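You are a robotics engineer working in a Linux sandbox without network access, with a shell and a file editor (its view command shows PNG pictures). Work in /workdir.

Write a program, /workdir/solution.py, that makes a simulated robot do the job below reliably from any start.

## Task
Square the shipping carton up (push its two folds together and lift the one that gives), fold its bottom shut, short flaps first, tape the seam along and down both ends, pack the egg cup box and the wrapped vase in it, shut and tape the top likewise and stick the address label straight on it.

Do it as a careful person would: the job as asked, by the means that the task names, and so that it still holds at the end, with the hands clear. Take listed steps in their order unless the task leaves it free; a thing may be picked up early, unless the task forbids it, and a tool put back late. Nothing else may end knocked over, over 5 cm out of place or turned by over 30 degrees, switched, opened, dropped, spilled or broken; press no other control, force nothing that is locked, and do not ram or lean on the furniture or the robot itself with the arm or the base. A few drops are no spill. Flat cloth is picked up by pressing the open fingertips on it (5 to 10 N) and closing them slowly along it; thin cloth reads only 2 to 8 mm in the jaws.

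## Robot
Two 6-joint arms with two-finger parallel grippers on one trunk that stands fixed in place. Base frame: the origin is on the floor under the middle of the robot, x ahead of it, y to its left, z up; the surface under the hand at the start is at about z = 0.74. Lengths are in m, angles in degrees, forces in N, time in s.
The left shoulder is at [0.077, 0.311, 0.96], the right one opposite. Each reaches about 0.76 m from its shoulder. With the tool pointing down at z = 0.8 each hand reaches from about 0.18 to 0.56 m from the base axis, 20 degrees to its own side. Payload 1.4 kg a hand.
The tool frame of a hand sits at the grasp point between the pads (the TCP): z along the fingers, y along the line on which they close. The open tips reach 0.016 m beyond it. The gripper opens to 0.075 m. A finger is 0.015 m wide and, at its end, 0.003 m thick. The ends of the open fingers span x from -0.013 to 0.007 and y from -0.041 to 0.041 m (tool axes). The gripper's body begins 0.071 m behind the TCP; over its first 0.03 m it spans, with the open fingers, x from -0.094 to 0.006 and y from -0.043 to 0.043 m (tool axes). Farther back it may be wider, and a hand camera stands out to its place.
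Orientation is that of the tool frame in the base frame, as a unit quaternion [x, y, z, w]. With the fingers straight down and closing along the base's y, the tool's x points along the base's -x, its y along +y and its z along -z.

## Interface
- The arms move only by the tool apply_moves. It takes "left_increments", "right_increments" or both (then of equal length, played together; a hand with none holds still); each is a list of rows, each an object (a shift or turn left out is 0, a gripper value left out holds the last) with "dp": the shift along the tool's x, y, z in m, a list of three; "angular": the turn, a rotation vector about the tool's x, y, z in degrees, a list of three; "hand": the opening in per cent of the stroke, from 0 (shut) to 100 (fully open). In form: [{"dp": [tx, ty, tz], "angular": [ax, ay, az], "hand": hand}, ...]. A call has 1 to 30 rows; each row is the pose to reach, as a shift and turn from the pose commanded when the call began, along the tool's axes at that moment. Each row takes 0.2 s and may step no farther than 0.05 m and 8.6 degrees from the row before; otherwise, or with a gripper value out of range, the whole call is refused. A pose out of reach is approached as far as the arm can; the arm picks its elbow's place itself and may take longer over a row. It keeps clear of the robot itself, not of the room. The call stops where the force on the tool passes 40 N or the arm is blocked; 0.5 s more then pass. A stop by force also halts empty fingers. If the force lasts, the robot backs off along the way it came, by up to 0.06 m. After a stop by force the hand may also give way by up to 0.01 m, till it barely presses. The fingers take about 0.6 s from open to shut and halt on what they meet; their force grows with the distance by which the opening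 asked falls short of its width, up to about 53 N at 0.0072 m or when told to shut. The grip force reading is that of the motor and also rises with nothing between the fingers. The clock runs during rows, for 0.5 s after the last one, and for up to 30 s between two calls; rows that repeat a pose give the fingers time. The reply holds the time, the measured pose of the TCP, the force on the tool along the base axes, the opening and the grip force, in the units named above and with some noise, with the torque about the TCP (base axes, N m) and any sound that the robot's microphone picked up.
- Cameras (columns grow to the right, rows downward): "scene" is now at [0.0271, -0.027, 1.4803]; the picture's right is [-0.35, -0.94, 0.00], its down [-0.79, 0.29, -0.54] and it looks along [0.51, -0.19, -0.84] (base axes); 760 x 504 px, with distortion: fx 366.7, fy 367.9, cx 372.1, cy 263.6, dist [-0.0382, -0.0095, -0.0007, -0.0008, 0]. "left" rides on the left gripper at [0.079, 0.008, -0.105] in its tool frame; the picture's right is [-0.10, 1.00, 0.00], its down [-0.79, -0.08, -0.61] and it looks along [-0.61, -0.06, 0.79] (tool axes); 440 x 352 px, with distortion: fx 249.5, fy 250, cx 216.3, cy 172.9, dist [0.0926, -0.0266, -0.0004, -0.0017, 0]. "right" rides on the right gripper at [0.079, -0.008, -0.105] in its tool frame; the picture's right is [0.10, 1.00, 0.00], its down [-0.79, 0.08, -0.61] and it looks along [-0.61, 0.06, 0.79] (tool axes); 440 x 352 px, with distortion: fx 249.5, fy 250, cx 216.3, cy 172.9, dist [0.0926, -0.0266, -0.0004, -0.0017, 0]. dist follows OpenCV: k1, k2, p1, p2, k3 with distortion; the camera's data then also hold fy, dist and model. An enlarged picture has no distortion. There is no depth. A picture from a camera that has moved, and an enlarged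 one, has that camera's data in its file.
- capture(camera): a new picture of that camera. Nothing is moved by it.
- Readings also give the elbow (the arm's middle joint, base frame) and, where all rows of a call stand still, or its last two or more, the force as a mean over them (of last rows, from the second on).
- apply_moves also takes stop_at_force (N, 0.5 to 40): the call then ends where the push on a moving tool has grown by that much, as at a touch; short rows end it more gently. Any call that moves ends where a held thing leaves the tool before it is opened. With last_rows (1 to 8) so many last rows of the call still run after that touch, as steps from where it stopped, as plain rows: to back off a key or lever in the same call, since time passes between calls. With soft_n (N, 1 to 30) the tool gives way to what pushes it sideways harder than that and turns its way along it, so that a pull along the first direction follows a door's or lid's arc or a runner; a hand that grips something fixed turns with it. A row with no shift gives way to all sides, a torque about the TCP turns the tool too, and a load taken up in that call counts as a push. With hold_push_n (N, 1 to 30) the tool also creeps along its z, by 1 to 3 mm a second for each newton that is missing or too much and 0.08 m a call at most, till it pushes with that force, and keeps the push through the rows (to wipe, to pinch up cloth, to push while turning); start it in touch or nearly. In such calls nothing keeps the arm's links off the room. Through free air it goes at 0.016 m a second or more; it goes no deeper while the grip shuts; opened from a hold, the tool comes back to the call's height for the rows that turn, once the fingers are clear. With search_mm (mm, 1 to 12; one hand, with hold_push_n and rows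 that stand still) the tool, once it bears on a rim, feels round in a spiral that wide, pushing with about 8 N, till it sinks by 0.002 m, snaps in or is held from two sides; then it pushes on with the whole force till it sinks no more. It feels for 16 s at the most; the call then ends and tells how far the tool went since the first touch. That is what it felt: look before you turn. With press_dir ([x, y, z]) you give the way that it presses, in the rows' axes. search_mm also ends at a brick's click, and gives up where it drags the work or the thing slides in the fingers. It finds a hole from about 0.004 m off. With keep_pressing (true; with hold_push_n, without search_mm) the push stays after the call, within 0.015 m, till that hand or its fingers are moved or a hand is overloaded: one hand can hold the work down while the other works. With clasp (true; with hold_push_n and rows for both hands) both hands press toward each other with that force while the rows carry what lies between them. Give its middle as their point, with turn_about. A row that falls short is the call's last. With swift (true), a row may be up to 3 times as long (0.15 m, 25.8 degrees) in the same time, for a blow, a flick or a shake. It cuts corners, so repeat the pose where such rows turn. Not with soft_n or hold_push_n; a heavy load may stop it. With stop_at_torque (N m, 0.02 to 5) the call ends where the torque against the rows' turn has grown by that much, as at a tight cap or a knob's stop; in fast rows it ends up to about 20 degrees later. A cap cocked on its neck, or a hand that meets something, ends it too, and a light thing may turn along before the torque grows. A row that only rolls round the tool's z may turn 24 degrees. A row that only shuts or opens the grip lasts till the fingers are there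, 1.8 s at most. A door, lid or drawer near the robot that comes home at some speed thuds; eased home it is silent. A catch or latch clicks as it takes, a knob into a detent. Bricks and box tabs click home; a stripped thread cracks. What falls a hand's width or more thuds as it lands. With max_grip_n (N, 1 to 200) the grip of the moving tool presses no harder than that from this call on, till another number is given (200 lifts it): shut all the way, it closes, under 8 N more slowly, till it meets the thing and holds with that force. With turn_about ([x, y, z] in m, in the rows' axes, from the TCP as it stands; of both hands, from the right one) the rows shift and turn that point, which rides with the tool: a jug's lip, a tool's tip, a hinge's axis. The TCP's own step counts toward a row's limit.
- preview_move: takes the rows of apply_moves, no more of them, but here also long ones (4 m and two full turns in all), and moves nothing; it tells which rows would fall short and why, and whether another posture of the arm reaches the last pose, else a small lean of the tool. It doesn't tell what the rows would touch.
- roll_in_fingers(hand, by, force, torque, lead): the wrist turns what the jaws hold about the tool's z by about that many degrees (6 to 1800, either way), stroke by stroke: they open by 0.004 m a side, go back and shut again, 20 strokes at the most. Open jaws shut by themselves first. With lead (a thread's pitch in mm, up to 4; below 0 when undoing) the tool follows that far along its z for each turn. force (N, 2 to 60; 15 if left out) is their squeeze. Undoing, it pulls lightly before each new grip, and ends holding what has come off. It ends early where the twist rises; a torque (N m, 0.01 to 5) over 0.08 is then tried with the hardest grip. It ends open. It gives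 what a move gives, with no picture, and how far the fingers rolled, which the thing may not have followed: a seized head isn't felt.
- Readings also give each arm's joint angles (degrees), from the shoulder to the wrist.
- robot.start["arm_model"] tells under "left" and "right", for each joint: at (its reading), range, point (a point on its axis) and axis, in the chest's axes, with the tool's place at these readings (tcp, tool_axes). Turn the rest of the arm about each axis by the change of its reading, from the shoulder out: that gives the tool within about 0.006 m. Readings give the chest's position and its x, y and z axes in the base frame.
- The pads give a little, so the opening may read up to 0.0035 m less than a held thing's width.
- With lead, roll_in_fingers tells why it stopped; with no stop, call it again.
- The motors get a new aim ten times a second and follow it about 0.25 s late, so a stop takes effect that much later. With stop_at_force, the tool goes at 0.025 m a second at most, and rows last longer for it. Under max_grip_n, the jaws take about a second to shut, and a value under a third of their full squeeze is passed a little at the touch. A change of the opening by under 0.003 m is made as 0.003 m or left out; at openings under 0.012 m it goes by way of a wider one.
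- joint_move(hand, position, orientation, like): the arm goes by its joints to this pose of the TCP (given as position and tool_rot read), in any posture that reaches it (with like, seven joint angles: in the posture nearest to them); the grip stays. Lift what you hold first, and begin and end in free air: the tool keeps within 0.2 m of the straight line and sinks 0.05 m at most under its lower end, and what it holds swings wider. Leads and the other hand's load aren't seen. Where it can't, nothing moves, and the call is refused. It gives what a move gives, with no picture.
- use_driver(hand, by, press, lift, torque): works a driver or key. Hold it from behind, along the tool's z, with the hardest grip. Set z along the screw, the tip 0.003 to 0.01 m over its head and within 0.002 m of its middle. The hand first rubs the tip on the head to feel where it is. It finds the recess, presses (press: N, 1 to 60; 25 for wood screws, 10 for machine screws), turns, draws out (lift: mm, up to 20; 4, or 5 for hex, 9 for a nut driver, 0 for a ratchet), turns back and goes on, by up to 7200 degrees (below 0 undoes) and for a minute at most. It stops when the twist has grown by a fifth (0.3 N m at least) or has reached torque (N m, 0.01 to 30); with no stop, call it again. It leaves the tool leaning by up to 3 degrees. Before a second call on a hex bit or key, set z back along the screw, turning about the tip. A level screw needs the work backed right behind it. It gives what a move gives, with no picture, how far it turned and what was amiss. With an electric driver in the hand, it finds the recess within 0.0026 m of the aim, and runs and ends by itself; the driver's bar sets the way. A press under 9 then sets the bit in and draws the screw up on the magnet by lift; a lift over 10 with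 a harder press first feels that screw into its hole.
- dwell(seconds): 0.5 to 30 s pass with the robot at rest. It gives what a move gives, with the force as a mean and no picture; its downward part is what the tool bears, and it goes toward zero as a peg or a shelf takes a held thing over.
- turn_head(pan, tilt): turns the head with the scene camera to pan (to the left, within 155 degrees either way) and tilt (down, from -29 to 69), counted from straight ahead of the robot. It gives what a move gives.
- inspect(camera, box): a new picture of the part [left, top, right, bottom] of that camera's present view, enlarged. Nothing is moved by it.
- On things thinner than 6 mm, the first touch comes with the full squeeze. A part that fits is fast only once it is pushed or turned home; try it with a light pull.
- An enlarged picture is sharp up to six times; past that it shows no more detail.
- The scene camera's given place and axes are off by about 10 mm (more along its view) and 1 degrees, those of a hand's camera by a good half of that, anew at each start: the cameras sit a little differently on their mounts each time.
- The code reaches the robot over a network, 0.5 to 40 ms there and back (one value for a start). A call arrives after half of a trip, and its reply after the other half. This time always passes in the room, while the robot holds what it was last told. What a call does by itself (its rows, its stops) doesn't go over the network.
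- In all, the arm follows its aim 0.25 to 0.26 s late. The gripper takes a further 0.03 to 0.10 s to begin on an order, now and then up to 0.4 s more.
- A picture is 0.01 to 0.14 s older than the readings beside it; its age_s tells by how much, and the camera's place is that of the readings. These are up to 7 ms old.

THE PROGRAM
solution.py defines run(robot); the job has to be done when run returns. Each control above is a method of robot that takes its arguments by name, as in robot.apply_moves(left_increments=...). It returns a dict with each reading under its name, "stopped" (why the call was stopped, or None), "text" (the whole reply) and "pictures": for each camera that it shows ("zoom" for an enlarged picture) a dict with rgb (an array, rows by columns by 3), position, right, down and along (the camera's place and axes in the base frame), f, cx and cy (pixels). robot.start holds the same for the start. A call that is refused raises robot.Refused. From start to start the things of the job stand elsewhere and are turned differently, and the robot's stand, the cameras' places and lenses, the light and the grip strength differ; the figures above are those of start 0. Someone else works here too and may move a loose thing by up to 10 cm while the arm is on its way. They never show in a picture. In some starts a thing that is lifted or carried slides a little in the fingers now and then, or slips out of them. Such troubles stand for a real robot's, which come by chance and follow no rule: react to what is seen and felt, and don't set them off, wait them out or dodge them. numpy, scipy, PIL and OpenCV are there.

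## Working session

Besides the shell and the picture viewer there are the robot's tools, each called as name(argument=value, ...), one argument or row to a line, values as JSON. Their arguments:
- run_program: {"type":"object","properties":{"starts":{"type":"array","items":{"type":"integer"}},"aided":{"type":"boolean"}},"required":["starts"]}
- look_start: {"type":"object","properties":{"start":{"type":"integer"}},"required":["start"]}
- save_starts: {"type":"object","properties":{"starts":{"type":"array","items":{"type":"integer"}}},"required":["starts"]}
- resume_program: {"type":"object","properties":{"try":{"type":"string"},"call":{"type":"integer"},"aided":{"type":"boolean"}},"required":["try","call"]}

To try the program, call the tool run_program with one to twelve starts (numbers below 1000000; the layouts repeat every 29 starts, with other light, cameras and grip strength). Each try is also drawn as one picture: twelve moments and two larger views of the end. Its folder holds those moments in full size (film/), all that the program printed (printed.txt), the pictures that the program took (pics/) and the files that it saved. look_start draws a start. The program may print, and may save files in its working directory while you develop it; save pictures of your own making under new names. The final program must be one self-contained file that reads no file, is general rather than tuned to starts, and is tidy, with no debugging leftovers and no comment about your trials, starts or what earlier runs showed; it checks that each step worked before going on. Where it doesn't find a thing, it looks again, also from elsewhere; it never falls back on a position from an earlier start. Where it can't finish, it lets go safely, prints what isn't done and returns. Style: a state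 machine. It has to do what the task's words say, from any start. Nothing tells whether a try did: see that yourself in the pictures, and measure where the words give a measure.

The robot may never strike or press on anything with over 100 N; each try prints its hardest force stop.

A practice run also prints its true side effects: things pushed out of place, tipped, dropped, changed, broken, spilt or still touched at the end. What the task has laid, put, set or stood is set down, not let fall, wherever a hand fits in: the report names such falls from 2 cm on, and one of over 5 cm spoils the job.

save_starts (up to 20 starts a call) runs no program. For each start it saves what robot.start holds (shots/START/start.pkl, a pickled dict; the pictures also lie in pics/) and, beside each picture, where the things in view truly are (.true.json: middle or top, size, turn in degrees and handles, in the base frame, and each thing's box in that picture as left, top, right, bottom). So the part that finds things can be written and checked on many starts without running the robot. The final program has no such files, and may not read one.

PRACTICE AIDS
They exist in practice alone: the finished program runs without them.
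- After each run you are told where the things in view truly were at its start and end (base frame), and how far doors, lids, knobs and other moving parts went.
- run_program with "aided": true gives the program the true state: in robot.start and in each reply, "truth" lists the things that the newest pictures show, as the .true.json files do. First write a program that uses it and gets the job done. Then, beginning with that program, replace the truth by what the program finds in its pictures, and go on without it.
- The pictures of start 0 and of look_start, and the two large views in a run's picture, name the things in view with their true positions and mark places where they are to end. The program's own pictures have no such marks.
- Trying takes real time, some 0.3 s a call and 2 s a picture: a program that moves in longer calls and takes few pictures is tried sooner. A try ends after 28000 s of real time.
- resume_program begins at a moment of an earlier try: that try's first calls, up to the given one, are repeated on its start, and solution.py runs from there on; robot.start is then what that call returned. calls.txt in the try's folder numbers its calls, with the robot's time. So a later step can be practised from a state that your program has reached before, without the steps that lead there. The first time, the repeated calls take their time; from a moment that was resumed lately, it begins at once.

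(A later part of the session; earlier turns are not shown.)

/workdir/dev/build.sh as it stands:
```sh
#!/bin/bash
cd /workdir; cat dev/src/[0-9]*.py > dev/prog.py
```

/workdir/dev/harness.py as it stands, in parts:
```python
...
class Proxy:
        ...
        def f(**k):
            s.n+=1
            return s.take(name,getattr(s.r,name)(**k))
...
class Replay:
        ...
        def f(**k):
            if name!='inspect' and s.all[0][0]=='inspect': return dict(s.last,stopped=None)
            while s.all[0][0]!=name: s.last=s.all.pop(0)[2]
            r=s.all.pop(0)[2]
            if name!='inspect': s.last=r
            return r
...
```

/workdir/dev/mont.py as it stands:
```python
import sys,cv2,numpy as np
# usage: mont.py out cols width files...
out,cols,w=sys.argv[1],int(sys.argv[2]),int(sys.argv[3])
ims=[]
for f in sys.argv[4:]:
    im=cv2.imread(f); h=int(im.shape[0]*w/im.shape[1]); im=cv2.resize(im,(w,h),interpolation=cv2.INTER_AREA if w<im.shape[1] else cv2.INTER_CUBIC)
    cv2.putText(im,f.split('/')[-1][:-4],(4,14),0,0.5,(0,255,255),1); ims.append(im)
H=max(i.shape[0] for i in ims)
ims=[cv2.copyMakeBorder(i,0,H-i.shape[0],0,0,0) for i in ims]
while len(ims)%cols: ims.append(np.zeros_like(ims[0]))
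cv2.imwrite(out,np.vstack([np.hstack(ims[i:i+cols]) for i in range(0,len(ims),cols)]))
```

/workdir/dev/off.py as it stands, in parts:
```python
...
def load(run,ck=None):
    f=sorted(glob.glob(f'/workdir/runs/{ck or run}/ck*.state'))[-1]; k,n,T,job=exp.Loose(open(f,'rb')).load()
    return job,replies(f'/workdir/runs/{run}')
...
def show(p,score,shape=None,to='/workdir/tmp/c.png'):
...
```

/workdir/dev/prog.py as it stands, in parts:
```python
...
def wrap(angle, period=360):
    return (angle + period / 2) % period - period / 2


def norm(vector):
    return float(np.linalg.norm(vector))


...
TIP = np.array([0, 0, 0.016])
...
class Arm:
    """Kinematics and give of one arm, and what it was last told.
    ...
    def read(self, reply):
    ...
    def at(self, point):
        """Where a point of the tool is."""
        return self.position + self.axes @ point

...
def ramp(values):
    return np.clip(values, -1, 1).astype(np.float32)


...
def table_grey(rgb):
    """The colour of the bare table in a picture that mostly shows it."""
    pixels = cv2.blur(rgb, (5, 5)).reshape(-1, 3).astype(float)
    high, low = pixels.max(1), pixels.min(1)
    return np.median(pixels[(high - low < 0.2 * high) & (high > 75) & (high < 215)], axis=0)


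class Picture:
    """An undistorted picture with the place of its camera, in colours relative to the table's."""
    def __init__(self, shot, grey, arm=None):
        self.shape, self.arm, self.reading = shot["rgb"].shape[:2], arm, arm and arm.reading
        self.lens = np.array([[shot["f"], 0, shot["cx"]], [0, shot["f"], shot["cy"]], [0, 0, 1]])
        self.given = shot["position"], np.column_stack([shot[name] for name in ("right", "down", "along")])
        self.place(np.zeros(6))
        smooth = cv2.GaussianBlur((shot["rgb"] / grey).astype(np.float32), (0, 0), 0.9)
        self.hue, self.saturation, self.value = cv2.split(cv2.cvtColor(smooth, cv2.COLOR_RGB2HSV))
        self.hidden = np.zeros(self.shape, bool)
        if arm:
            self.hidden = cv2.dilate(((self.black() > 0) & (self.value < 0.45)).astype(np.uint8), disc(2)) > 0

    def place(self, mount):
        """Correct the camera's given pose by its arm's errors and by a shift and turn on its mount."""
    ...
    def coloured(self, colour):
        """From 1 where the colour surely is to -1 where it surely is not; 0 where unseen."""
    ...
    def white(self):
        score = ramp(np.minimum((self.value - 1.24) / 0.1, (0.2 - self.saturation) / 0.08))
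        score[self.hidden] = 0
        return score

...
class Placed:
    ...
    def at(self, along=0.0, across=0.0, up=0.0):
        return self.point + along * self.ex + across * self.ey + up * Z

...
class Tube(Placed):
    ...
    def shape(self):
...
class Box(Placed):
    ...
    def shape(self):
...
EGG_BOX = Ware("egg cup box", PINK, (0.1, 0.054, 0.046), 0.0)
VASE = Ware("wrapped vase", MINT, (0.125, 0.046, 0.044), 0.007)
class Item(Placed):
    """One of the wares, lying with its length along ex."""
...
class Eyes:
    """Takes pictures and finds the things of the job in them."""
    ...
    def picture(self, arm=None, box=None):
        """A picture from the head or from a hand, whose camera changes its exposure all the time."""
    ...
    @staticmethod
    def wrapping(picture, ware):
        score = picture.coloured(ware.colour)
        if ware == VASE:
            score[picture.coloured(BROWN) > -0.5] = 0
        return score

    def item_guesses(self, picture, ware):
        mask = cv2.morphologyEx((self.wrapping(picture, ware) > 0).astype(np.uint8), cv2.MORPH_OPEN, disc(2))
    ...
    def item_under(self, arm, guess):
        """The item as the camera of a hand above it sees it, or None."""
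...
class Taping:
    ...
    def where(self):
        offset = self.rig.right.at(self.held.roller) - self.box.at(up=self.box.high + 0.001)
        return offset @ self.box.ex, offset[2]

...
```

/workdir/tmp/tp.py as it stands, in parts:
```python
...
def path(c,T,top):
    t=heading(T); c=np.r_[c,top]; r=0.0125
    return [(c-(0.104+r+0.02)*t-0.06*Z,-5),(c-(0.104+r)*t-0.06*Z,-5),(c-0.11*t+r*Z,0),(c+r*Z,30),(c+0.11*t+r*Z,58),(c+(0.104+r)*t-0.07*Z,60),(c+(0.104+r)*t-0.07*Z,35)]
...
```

```bash
cd /workdir; ls dev; ls shots/0 shots/0/pics
```

```text
__pycache__
build.sh
caltest.py
cfg.json
clear.py
comp.py
d.sh
dry.py
drytest.py
ed.py
exp.py
harness.py
kin.py
layouts.py
legs.py
lib.py
lib_old.py
mkbench.py
mont.py
ms.sh
off.py
pics.py
prog.py
src
steps0.py
steps1.py
steps2.py
steps3.py
stiff.py
t.sh
vis.py
x_body.py
x_gun.py
x_gun2.py
x_pop.py
shots/0:
pics
start.pkl

shots/0/pics:
000_left.json
000_left.png
000_left.true.json
000_right.json
000_right.png
000_right.true.json
000_scene.json
000_scene.png
000_scene.true.json
```

save_starts(
  starts=[49,50,51,52,53,54,55,56,57,58,59,60,61,62,63,64,65,66,67,68],
)

```text
shots/49: start.pkl, pics/000_scene.true.json, pics/000_right.true.json, pics/000_left.true.json
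shots/50: start.pkl, pics/000_scene.true.json, pics/000_right.true.json, pics/000_left.true.json
shots/51: start.pkl, pics/000_scene.true.json, pics/000_right.true.json, pics/000_left.true.json
shots/52: start.pkl, pics/000_scene.true.json, pics/000_right.true.json, pics/000_left.true.json
shots/53: start.pkl, pics/000_scene.true.json, pics/000_right.true.json, pics/000_left.true.json
shots/54: start.pkl, pics/000_scene.true.json, pics/000_right.true.json, pics/000_left.true.json
shots/55: start.pkl, pics/000_scene.true.json, pics/000_right.true.json, pics/000_left.true.json
shots/56: start.pkl, pics/000_scene.true.json, pics/000_right.true.json, pics/000_left.true.json
shots/57: start.pkl, pics/000_scene.true.json, pics/000_right.true.json, pics/000_left.true.json
shots/58: start.pkl, pics/000_scene.true.json, pics/000_right.true.json, pics/000_left.true.json
shots/59: start.pkl, pics/000_scene.true.json, pics/000_right.true.json, pics/000_left.true.json
shots/60: start.pkl, pics/000_scene.true.json, pics/000_right.true.json, pics/000_left.true.json
shots/61: start.pkl, pics/000_scene.true.json, pics/000_right.true.json, pics/000_left.true.json
shots/62: start.pkl, pics/000_scene.true.json, pics/000_right.true.json, pics/000_left.true.json
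shots/63: start.pkl, pics/000_scene.true.json, pics/000_right.true.json, pics/000_left.true.json
shots/64: start.pkl, pics/000_scene.true.json, pics/000_right.true.json, pics/000_left.true.json
shots/65: start.pkl, pics/000_scene.true.json, pics/000_right.true.json, pics/000_left.true.json
shots/66: start.pkl, pics/000_scene.true.json, pics/000_right.true.json, pics/000_left.true.json
shots/67: start.pkl, pics/000_scene.true.json, pics/000_right.true.json, pics/000_left.true.json
shots/68: start.pkl, pics/000_scene.true.json, pics/000_right.true.json, pics/000_left.true.json
```

save_starts(
  starts=[69,70,71,72,73,74,75,76,77,78,79,80,81,82,83,84,85,86,87,88],
)

```text
shots/69: start.pkl, pics/000_scene.true.json, pics/000_right.true.json, pics/000_left.true.json
shots/70: start.pkl, pics/000_scene.true.json, pics/000_right.true.json, pics/000_left.true.json
shots/71: start.pkl, pics/000_scene.true.json, pics/000_right.true.json, pics/000_left.true.json
shots/72: start.pkl, pics/000_scene.true.json, pics/000_right.true.json, pics/000_left.true.json
shots/73: start.pkl, pics/000_scene.true.json, pics/000_right.true.json, pics/000_left.true.json
shots/74: start.pkl, pics/000_scene.true.json, pics/000_right.true.json, pics/000_left.true.json
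shots/75: start.pkl, pics/000_scene.true.json, pics/000_right.true.json, pics/000_left.true.json
shots/76: start.pkl, pics/000_scene.true.json, pics/000_right.true.json, pics/000_left.true.json
shots/77: start.pkl, pics/000_scene.true.json, pics/000_right.true.json, pics/000_left.true.json
shots/78: start.pkl, pics/000_scene.true.json, pics/000_right.true.json, pics/000_left.true.json
shots/79: start.pkl, pics/000_scene.true.json, pics/000_right.true.json, pics/000_left.true.json
shots/80: start.pkl, pics/000_scene.true.json, pics/000_right.true.json, pics/000_left.true.json
shots/81: start.pkl, pics/000_scene.true.json, pics/000_right.true.json, pics/000_left.true.json
shots/82: start.pkl, pics/000_scene.true.json, pics/000_right.true.json, pics/000_left.true.json
shots/83: start.pkl, pics/000_scene.true.json, pics/000_right.true.json, pics/000_left.true.json
shots/84: start.pkl, pics/000_scene.true.json, pics/000_right.true.json, pics/000_left.true.json
shots/85: start.pkl, pics/000_scene.true.json, pics/000_right.true.json, pics/000_left.true.json
shots/86: start.pkl, pics/000_scene.true.json, pics/000_right.true.json, pics/000_left.true.json
shots/87: start.pkl, pics/000_scene.true.json, pics/000_right.true.json, pics/000_left.true.json
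shots/88: start.pkl, pics/000_scene.true.json, pics/000_right.true.json, pics/000_left.true.json
```

```bash
cd /workdir; cat > tmp/expo.py <<'E'
import sys,pickle; sys.path.insert(0,'/workdir/dev')
from prog import *
rows=[]
for k in range(89):
    s=pickle.load(open(f'/workdir/shots/{k}/start.pkl','rb')); o=[]
    for c in('scene','left','right'):
        rgb=s['pictures'][c]['rgb']; g=table_grey(rgb); o+=[g.max(),(g.max()-g.min())/g.max(),(rgb.max(2)>250).mean()]
    rows.append([k]+o)
A=np.array(rows); np.set_printoptions(precision=2,suppress=True,linewidth=160)
for i,n in enumerate(['scene','left','right']):
    print(n,'grey',np.percentile(A[:,1+3*i],[0,5,25,50,75,95,100]),'cast',np.percentile(A[:,2+3*i],[50,95,100]),'clip',np.percentile(A[:,3+3*i],[50,90,95,100]))
    print('  brightest',A[np.argsort(-A[:,1+3*i])[:8],0].astype(int),'darkest',A[np.argsort(A[:,1+3*i])[:5],0].astype(int),'cast',A[np.argsort(-A[:,2+3*i])[:5],0].astype(int))
print(A[11])
ks=[*A[np.argsort(-A[:,1])[:6],0],*A[np.argsort(A[:,1])[:3],0],*A[np.argsort(-A[:,2])[:3],0]]
print(' '.join(f'shots/{int(k)}/pics/000_scene.png' for k in ks),file=open('/workdir/tmp/fs','w')); print(ks)
E
python3 tmp/expo.py; python3 dev/mont.py tmp/c.png 4 400 $(cat tmp/fs)
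```

```text
scene grey [113.  132.4 142.  150.  159.  171.6 188. ] cast [0.06 0.14 0.15] clip [0.   0.04 0.06 0.11]
  brightest [13 31 75 62 57 65 55 85] darkest [78  6 36 84 39] cast [ 7 33 84 68 29]
left grey [129. 137. 146. 156. 170. 187. 201.] cast [0.07 0.13 0.19] clip [0.   0.   0.   0.18]
  brightest [65 82 55 58 11 13 75 57] darkest [32 17 73 20 84] cast [39 38 15 16 50]
right grey [121.  129.4 140.  148.  161.  176.  191. ] cast [0.07 0.12 0.15] clip [0.   0.01 0.02 0.04]
  brightest [55 58 31 13 62 52 67 57] darkest [22  4 25 30 78] cast [ 7 33 16 38 86]
[ 11.   145.     0.07   0.   189.     0.06   0.18 143.     0.08   0.  ]
[np.float64(13.0), np.float64(31.0), np.float64(75.0), np.float64(62.0), np.float64(57.0), np.float64(65.0), np.float64(78.0), np.float64(6.0), np.float64(36.0), np.float64(7.0), np.float64(33.0), np.float64(84.0)]
```

View /workdir/tmp/c.png

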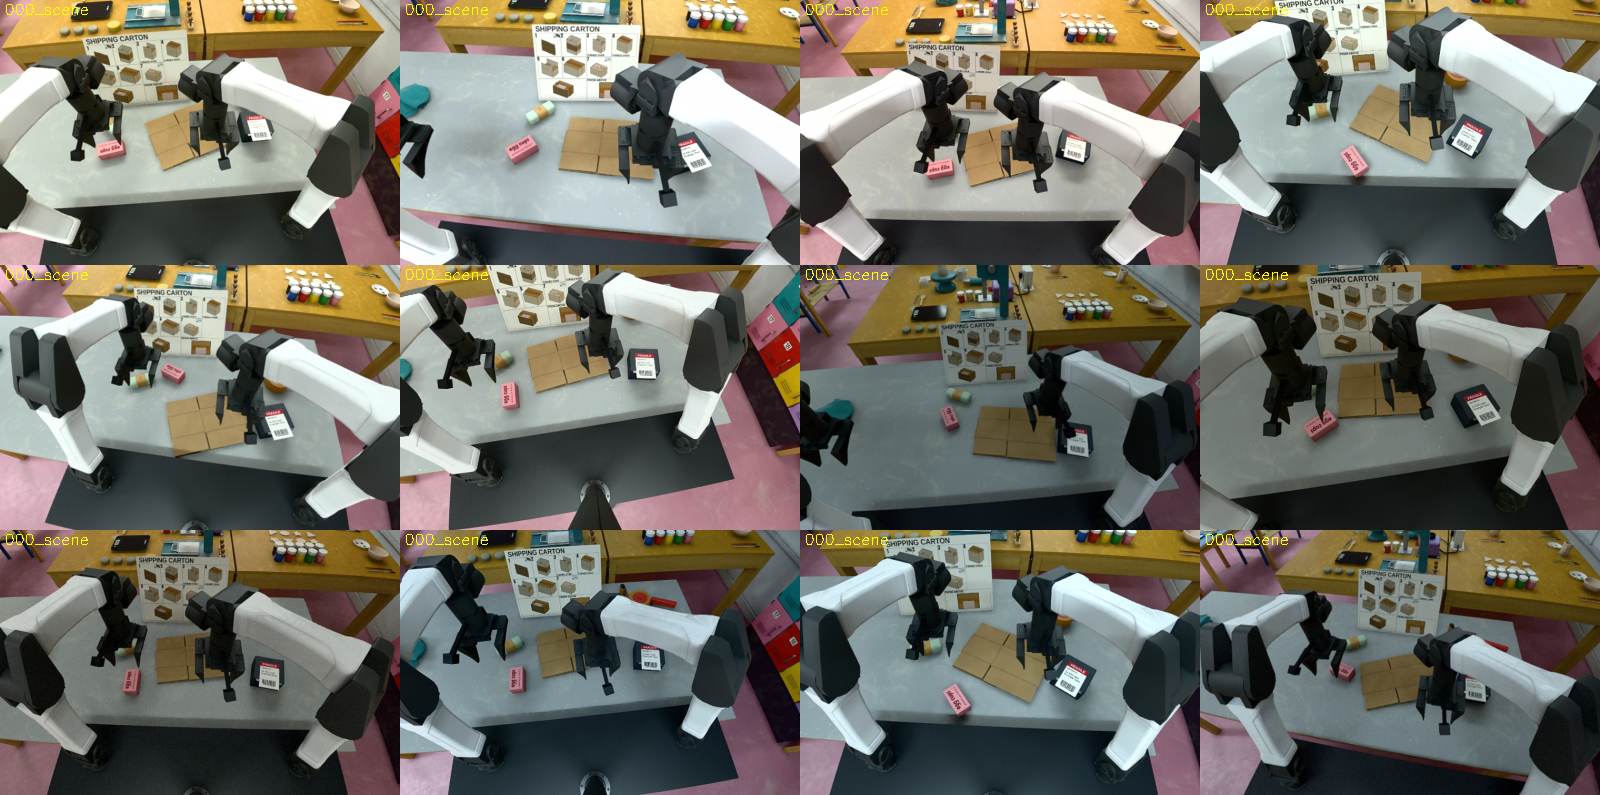

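```bash
cd /workdir; cat > dev/itembench.py <<'E'
import sys,pickle; sys.path.insert(0,'/workdir/dev')
from prog import *
import off, multiprocessing as mp
B=pickle.load(open('/workdir/tmp/bench_items.pkl','rb'))
GAIN=float(sys.argv[1]) if len(sys.argv)>1 else 1
def one(b):
    arm=Arm('left'); arm.read(b['reply']); m=np.zeros(6)
    if b['cal']: arm.offsets,arm.base,m=b['cal']; arm.read(b['reply'])
    shot=dict(b['shot']); g=table_grey(shot['rgb']).max()
    if GAIN>1: shot['rgb']=np.clip(shot['rgb']*max(GAIN/g,1),0,255).astype(np.uint8)
    p=Picture(shot,table_grey(shot['rgb']),arm); p.place(m); p.rgb=shot['rgb']
    T=[t for t in b['truth'] or [] if t['name'] in(EGG_BOX.name,VASE.name)]
    aimed=arm.at(TIP+(-0.02,0,0.11))
    if not T: return None
    t=min(T,key=lambda t:norm((t['centre']-aimed)[:2])); ware=EGG_BOX if t['name']==EGG_BOX.name else VASE
    e=Eyes.__new__(Eyes); e.picture=lambda arm:p; fits=[]; f=p.fit
    def fit(*a,**k): r=f(*a,**k); fits.append(r); return r
    p.fit=fit
    r=e.item_under(arm,Item(ware,*(np.array(t['centre'][:2])+(0.006,-0.005)),t['yaw']+5)); best=max(fits,key=lambda f:f.fill-f.spill)
    im=off.show(p,e.wrapping(p,ware),r and r.shape(),None)
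    return b['run'],b['n'],ware.name[:3],round(table_grey(shot['rgb']).max()),round(best.fill,2),round(best.spill,2),r and (round(1000*norm((r.point-t['centre'])[:2])),round(wrap(r.yaw-t['yaw'],180))),im
with mp.Pool(4) as P: R=[r for r in P.map(one,B) if r]
R.sort(key=lambda r:(r[6] is not None,r[4]-r[5]-(r[6][0]/50 if r[6] else 0)))
print(len(R),'fail',sum(r[6] is None for r in R),'err',np.percentile([r[6][0] for r in R if r[6]],[50,90,100]),np.percentile([abs(r[6][1]) for r in R if r[6]],[50,90,100]))
for r in R[:9]: print(*r[:7])
ims=[cv2.resize(r[7],(500,200),interpolation=cv2.INTER_AREA) for r in R[:9]]
cv2.imwrite('/workdir/tmp/c.png',np.vstack([np.hstack(ims[i:i+3]) for i in(0,3,6)]))
E
time python3 dev/itembench.py
```

```text
91 fail 9 err [ 5.  8. 18.] [1. 1. 3.]
113_start0 442 wra 157 0.0 0.0 None
113_start0 444 wra 130 0.0 0.0 None
114_start0 461 wra 144 0.0 0.0 None
120_start11 119 wra 190 0.03 0.01 None
120_start11 143 wra 203 0.44 0.0 None
120_start11 106 wra 200 0.47 0.0 None
120_start11 131 wra 204 0.47 0.0 None
120_start11 155 wra 204 0.47 0.0 None
120_start11 58 egg 192 0.53 0.0 None
real	0m6.647s
user	0m12.177s
sys	0m0.514s
```

View /workdir/tmp/c.png

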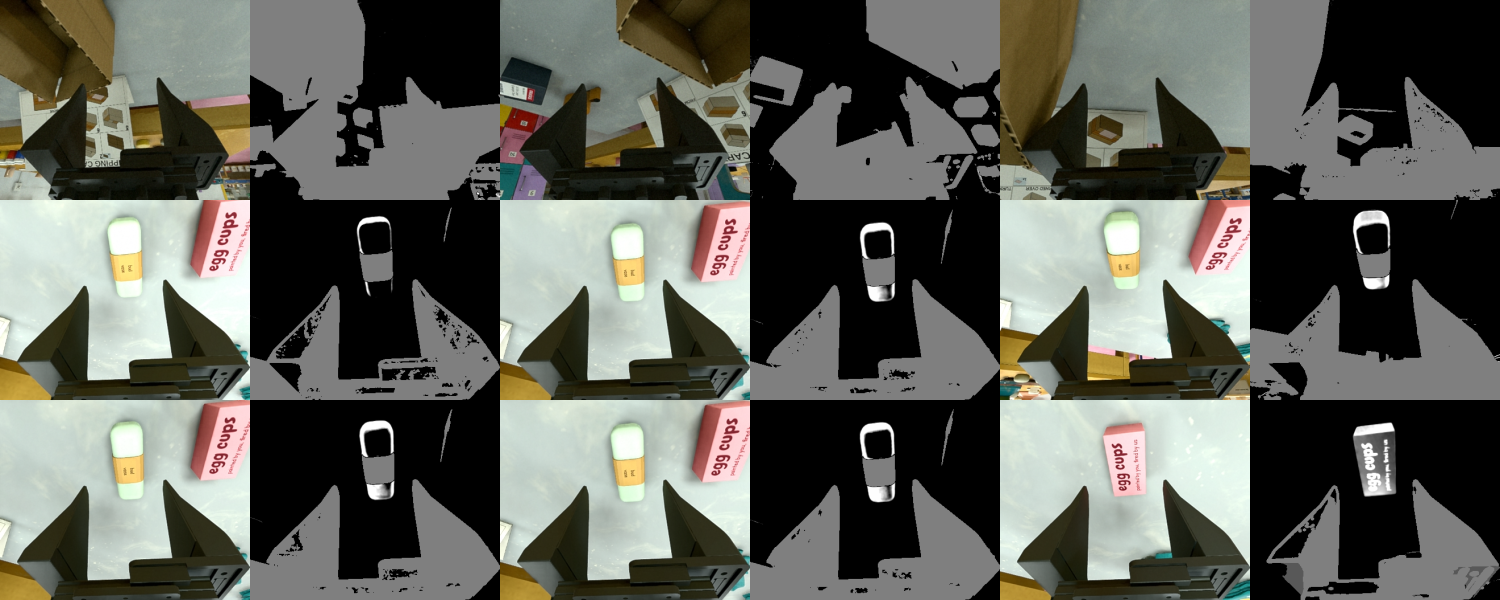

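```bash
cd /workdir; python3 - <<'E'
import sys; sys.path.insert(0,'dev'); from ed import sub
sub('40','(high > 75) & (high < 215)','(high > 75) & (high < 245)')
sub('40','''        self.hidden = np.zeros(self.shape, bool)
        if arm:''','''        red, green, _ = cv2.split(cv2.blur(shot["rgb"], (3, 3)).astype(np.float32))
        self.glare, self.blush = (np.maximum(red, green) > 247) & (self.saturation < 0.3), red - green
        self.hidden = np.zeros(self.shape, bool)
        if arm:''')
sub('48','''    def wrapping(picture, ware):
        score = picture.coloured(ware.colour)
''','''    def wrapping(picture, ware):
        """Where the ware's colour is; in a hand camera's glare, pink keeps a blush and mint turns white."""
        score = picture.coloured(ware.colour)
        if picture.arm:
            washed = ramp(picture.blush / 12 - 1) * (-0.5 if ware == VASE else 1)
            score = np.where(picture.glare, washed, score)
''')
E
sh dev/build.sh; python3 dev/itembench.py; python3 dev/itembench.py 215;  python3 dev/itembench.py 230
```

```text
91 fail 3 err [ 5.  13.3 18. ] [1. 1. 3.]
113_start0 442 wra 157 0.0 0.0 None
113_start0 444 wra 130 0.0 0.0 None
114_start0 461 wra 144 0.0 0.0 None
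093_start22 67 wra 152 0.92 0.0 (18, -1)
120_start11 58 egg 223 0.97 0.0 (18, -2)
120_start11 86 egg 221 0.98 0.0 (18, -1)
120_start11 74 egg 213 0.98 0.0 (17, -2)
120_start11 143 wra 214 0.97 0.0 (15, 0)
120_start11 155 wra 212 0.97 0.0 (15, -1)
91 fail 2 err [  5.  14. 912.] [ 1.  1. 74.]
113_start0 442 wra 213 0.0 0.0 None
114_start0 461 wra 212 0.0 0.0 None
113_start0 444 wra 212 0.9 0.07 (912, 74)
093_start22 67 wra 210 0.92 0.0 (19, 0)
120_start11 58 egg 223 0.97 0.0 (18, -2)
120_start11 86 egg 221 0.98 0.0 (18, -1)
120_start11 74 egg 214 0.98 0.0 (17, -2)
120_start22 71 wra 211 0.89 0.11 (7, 1)
120_start11 143 wra 214 0.97 0.0 (15, -1)
91 fail 4 err [  5.   12.8 933. ] [ 1.  1. 27.]
113_start0 442 wra 227 0.0 0.0 None
114_start0 461 wra 222 0.0 0.0 None
117_start4 48 egg 178 0.62 0.0 None
120_start11 46 egg 215 0.65 0.0 None
113_start0 444 wra 225 0.91 0.06 (933, -27)
120_start22 71 wra 223 0.91 0.18 (7, -1)
120_start11 58 egg 226 0.97 0.0 (18, -2)
120_start11 86 egg 225 0.97 0.0 (18, -1)
120_start11 74 egg 224 0.97 0.0 (17, -2)
```

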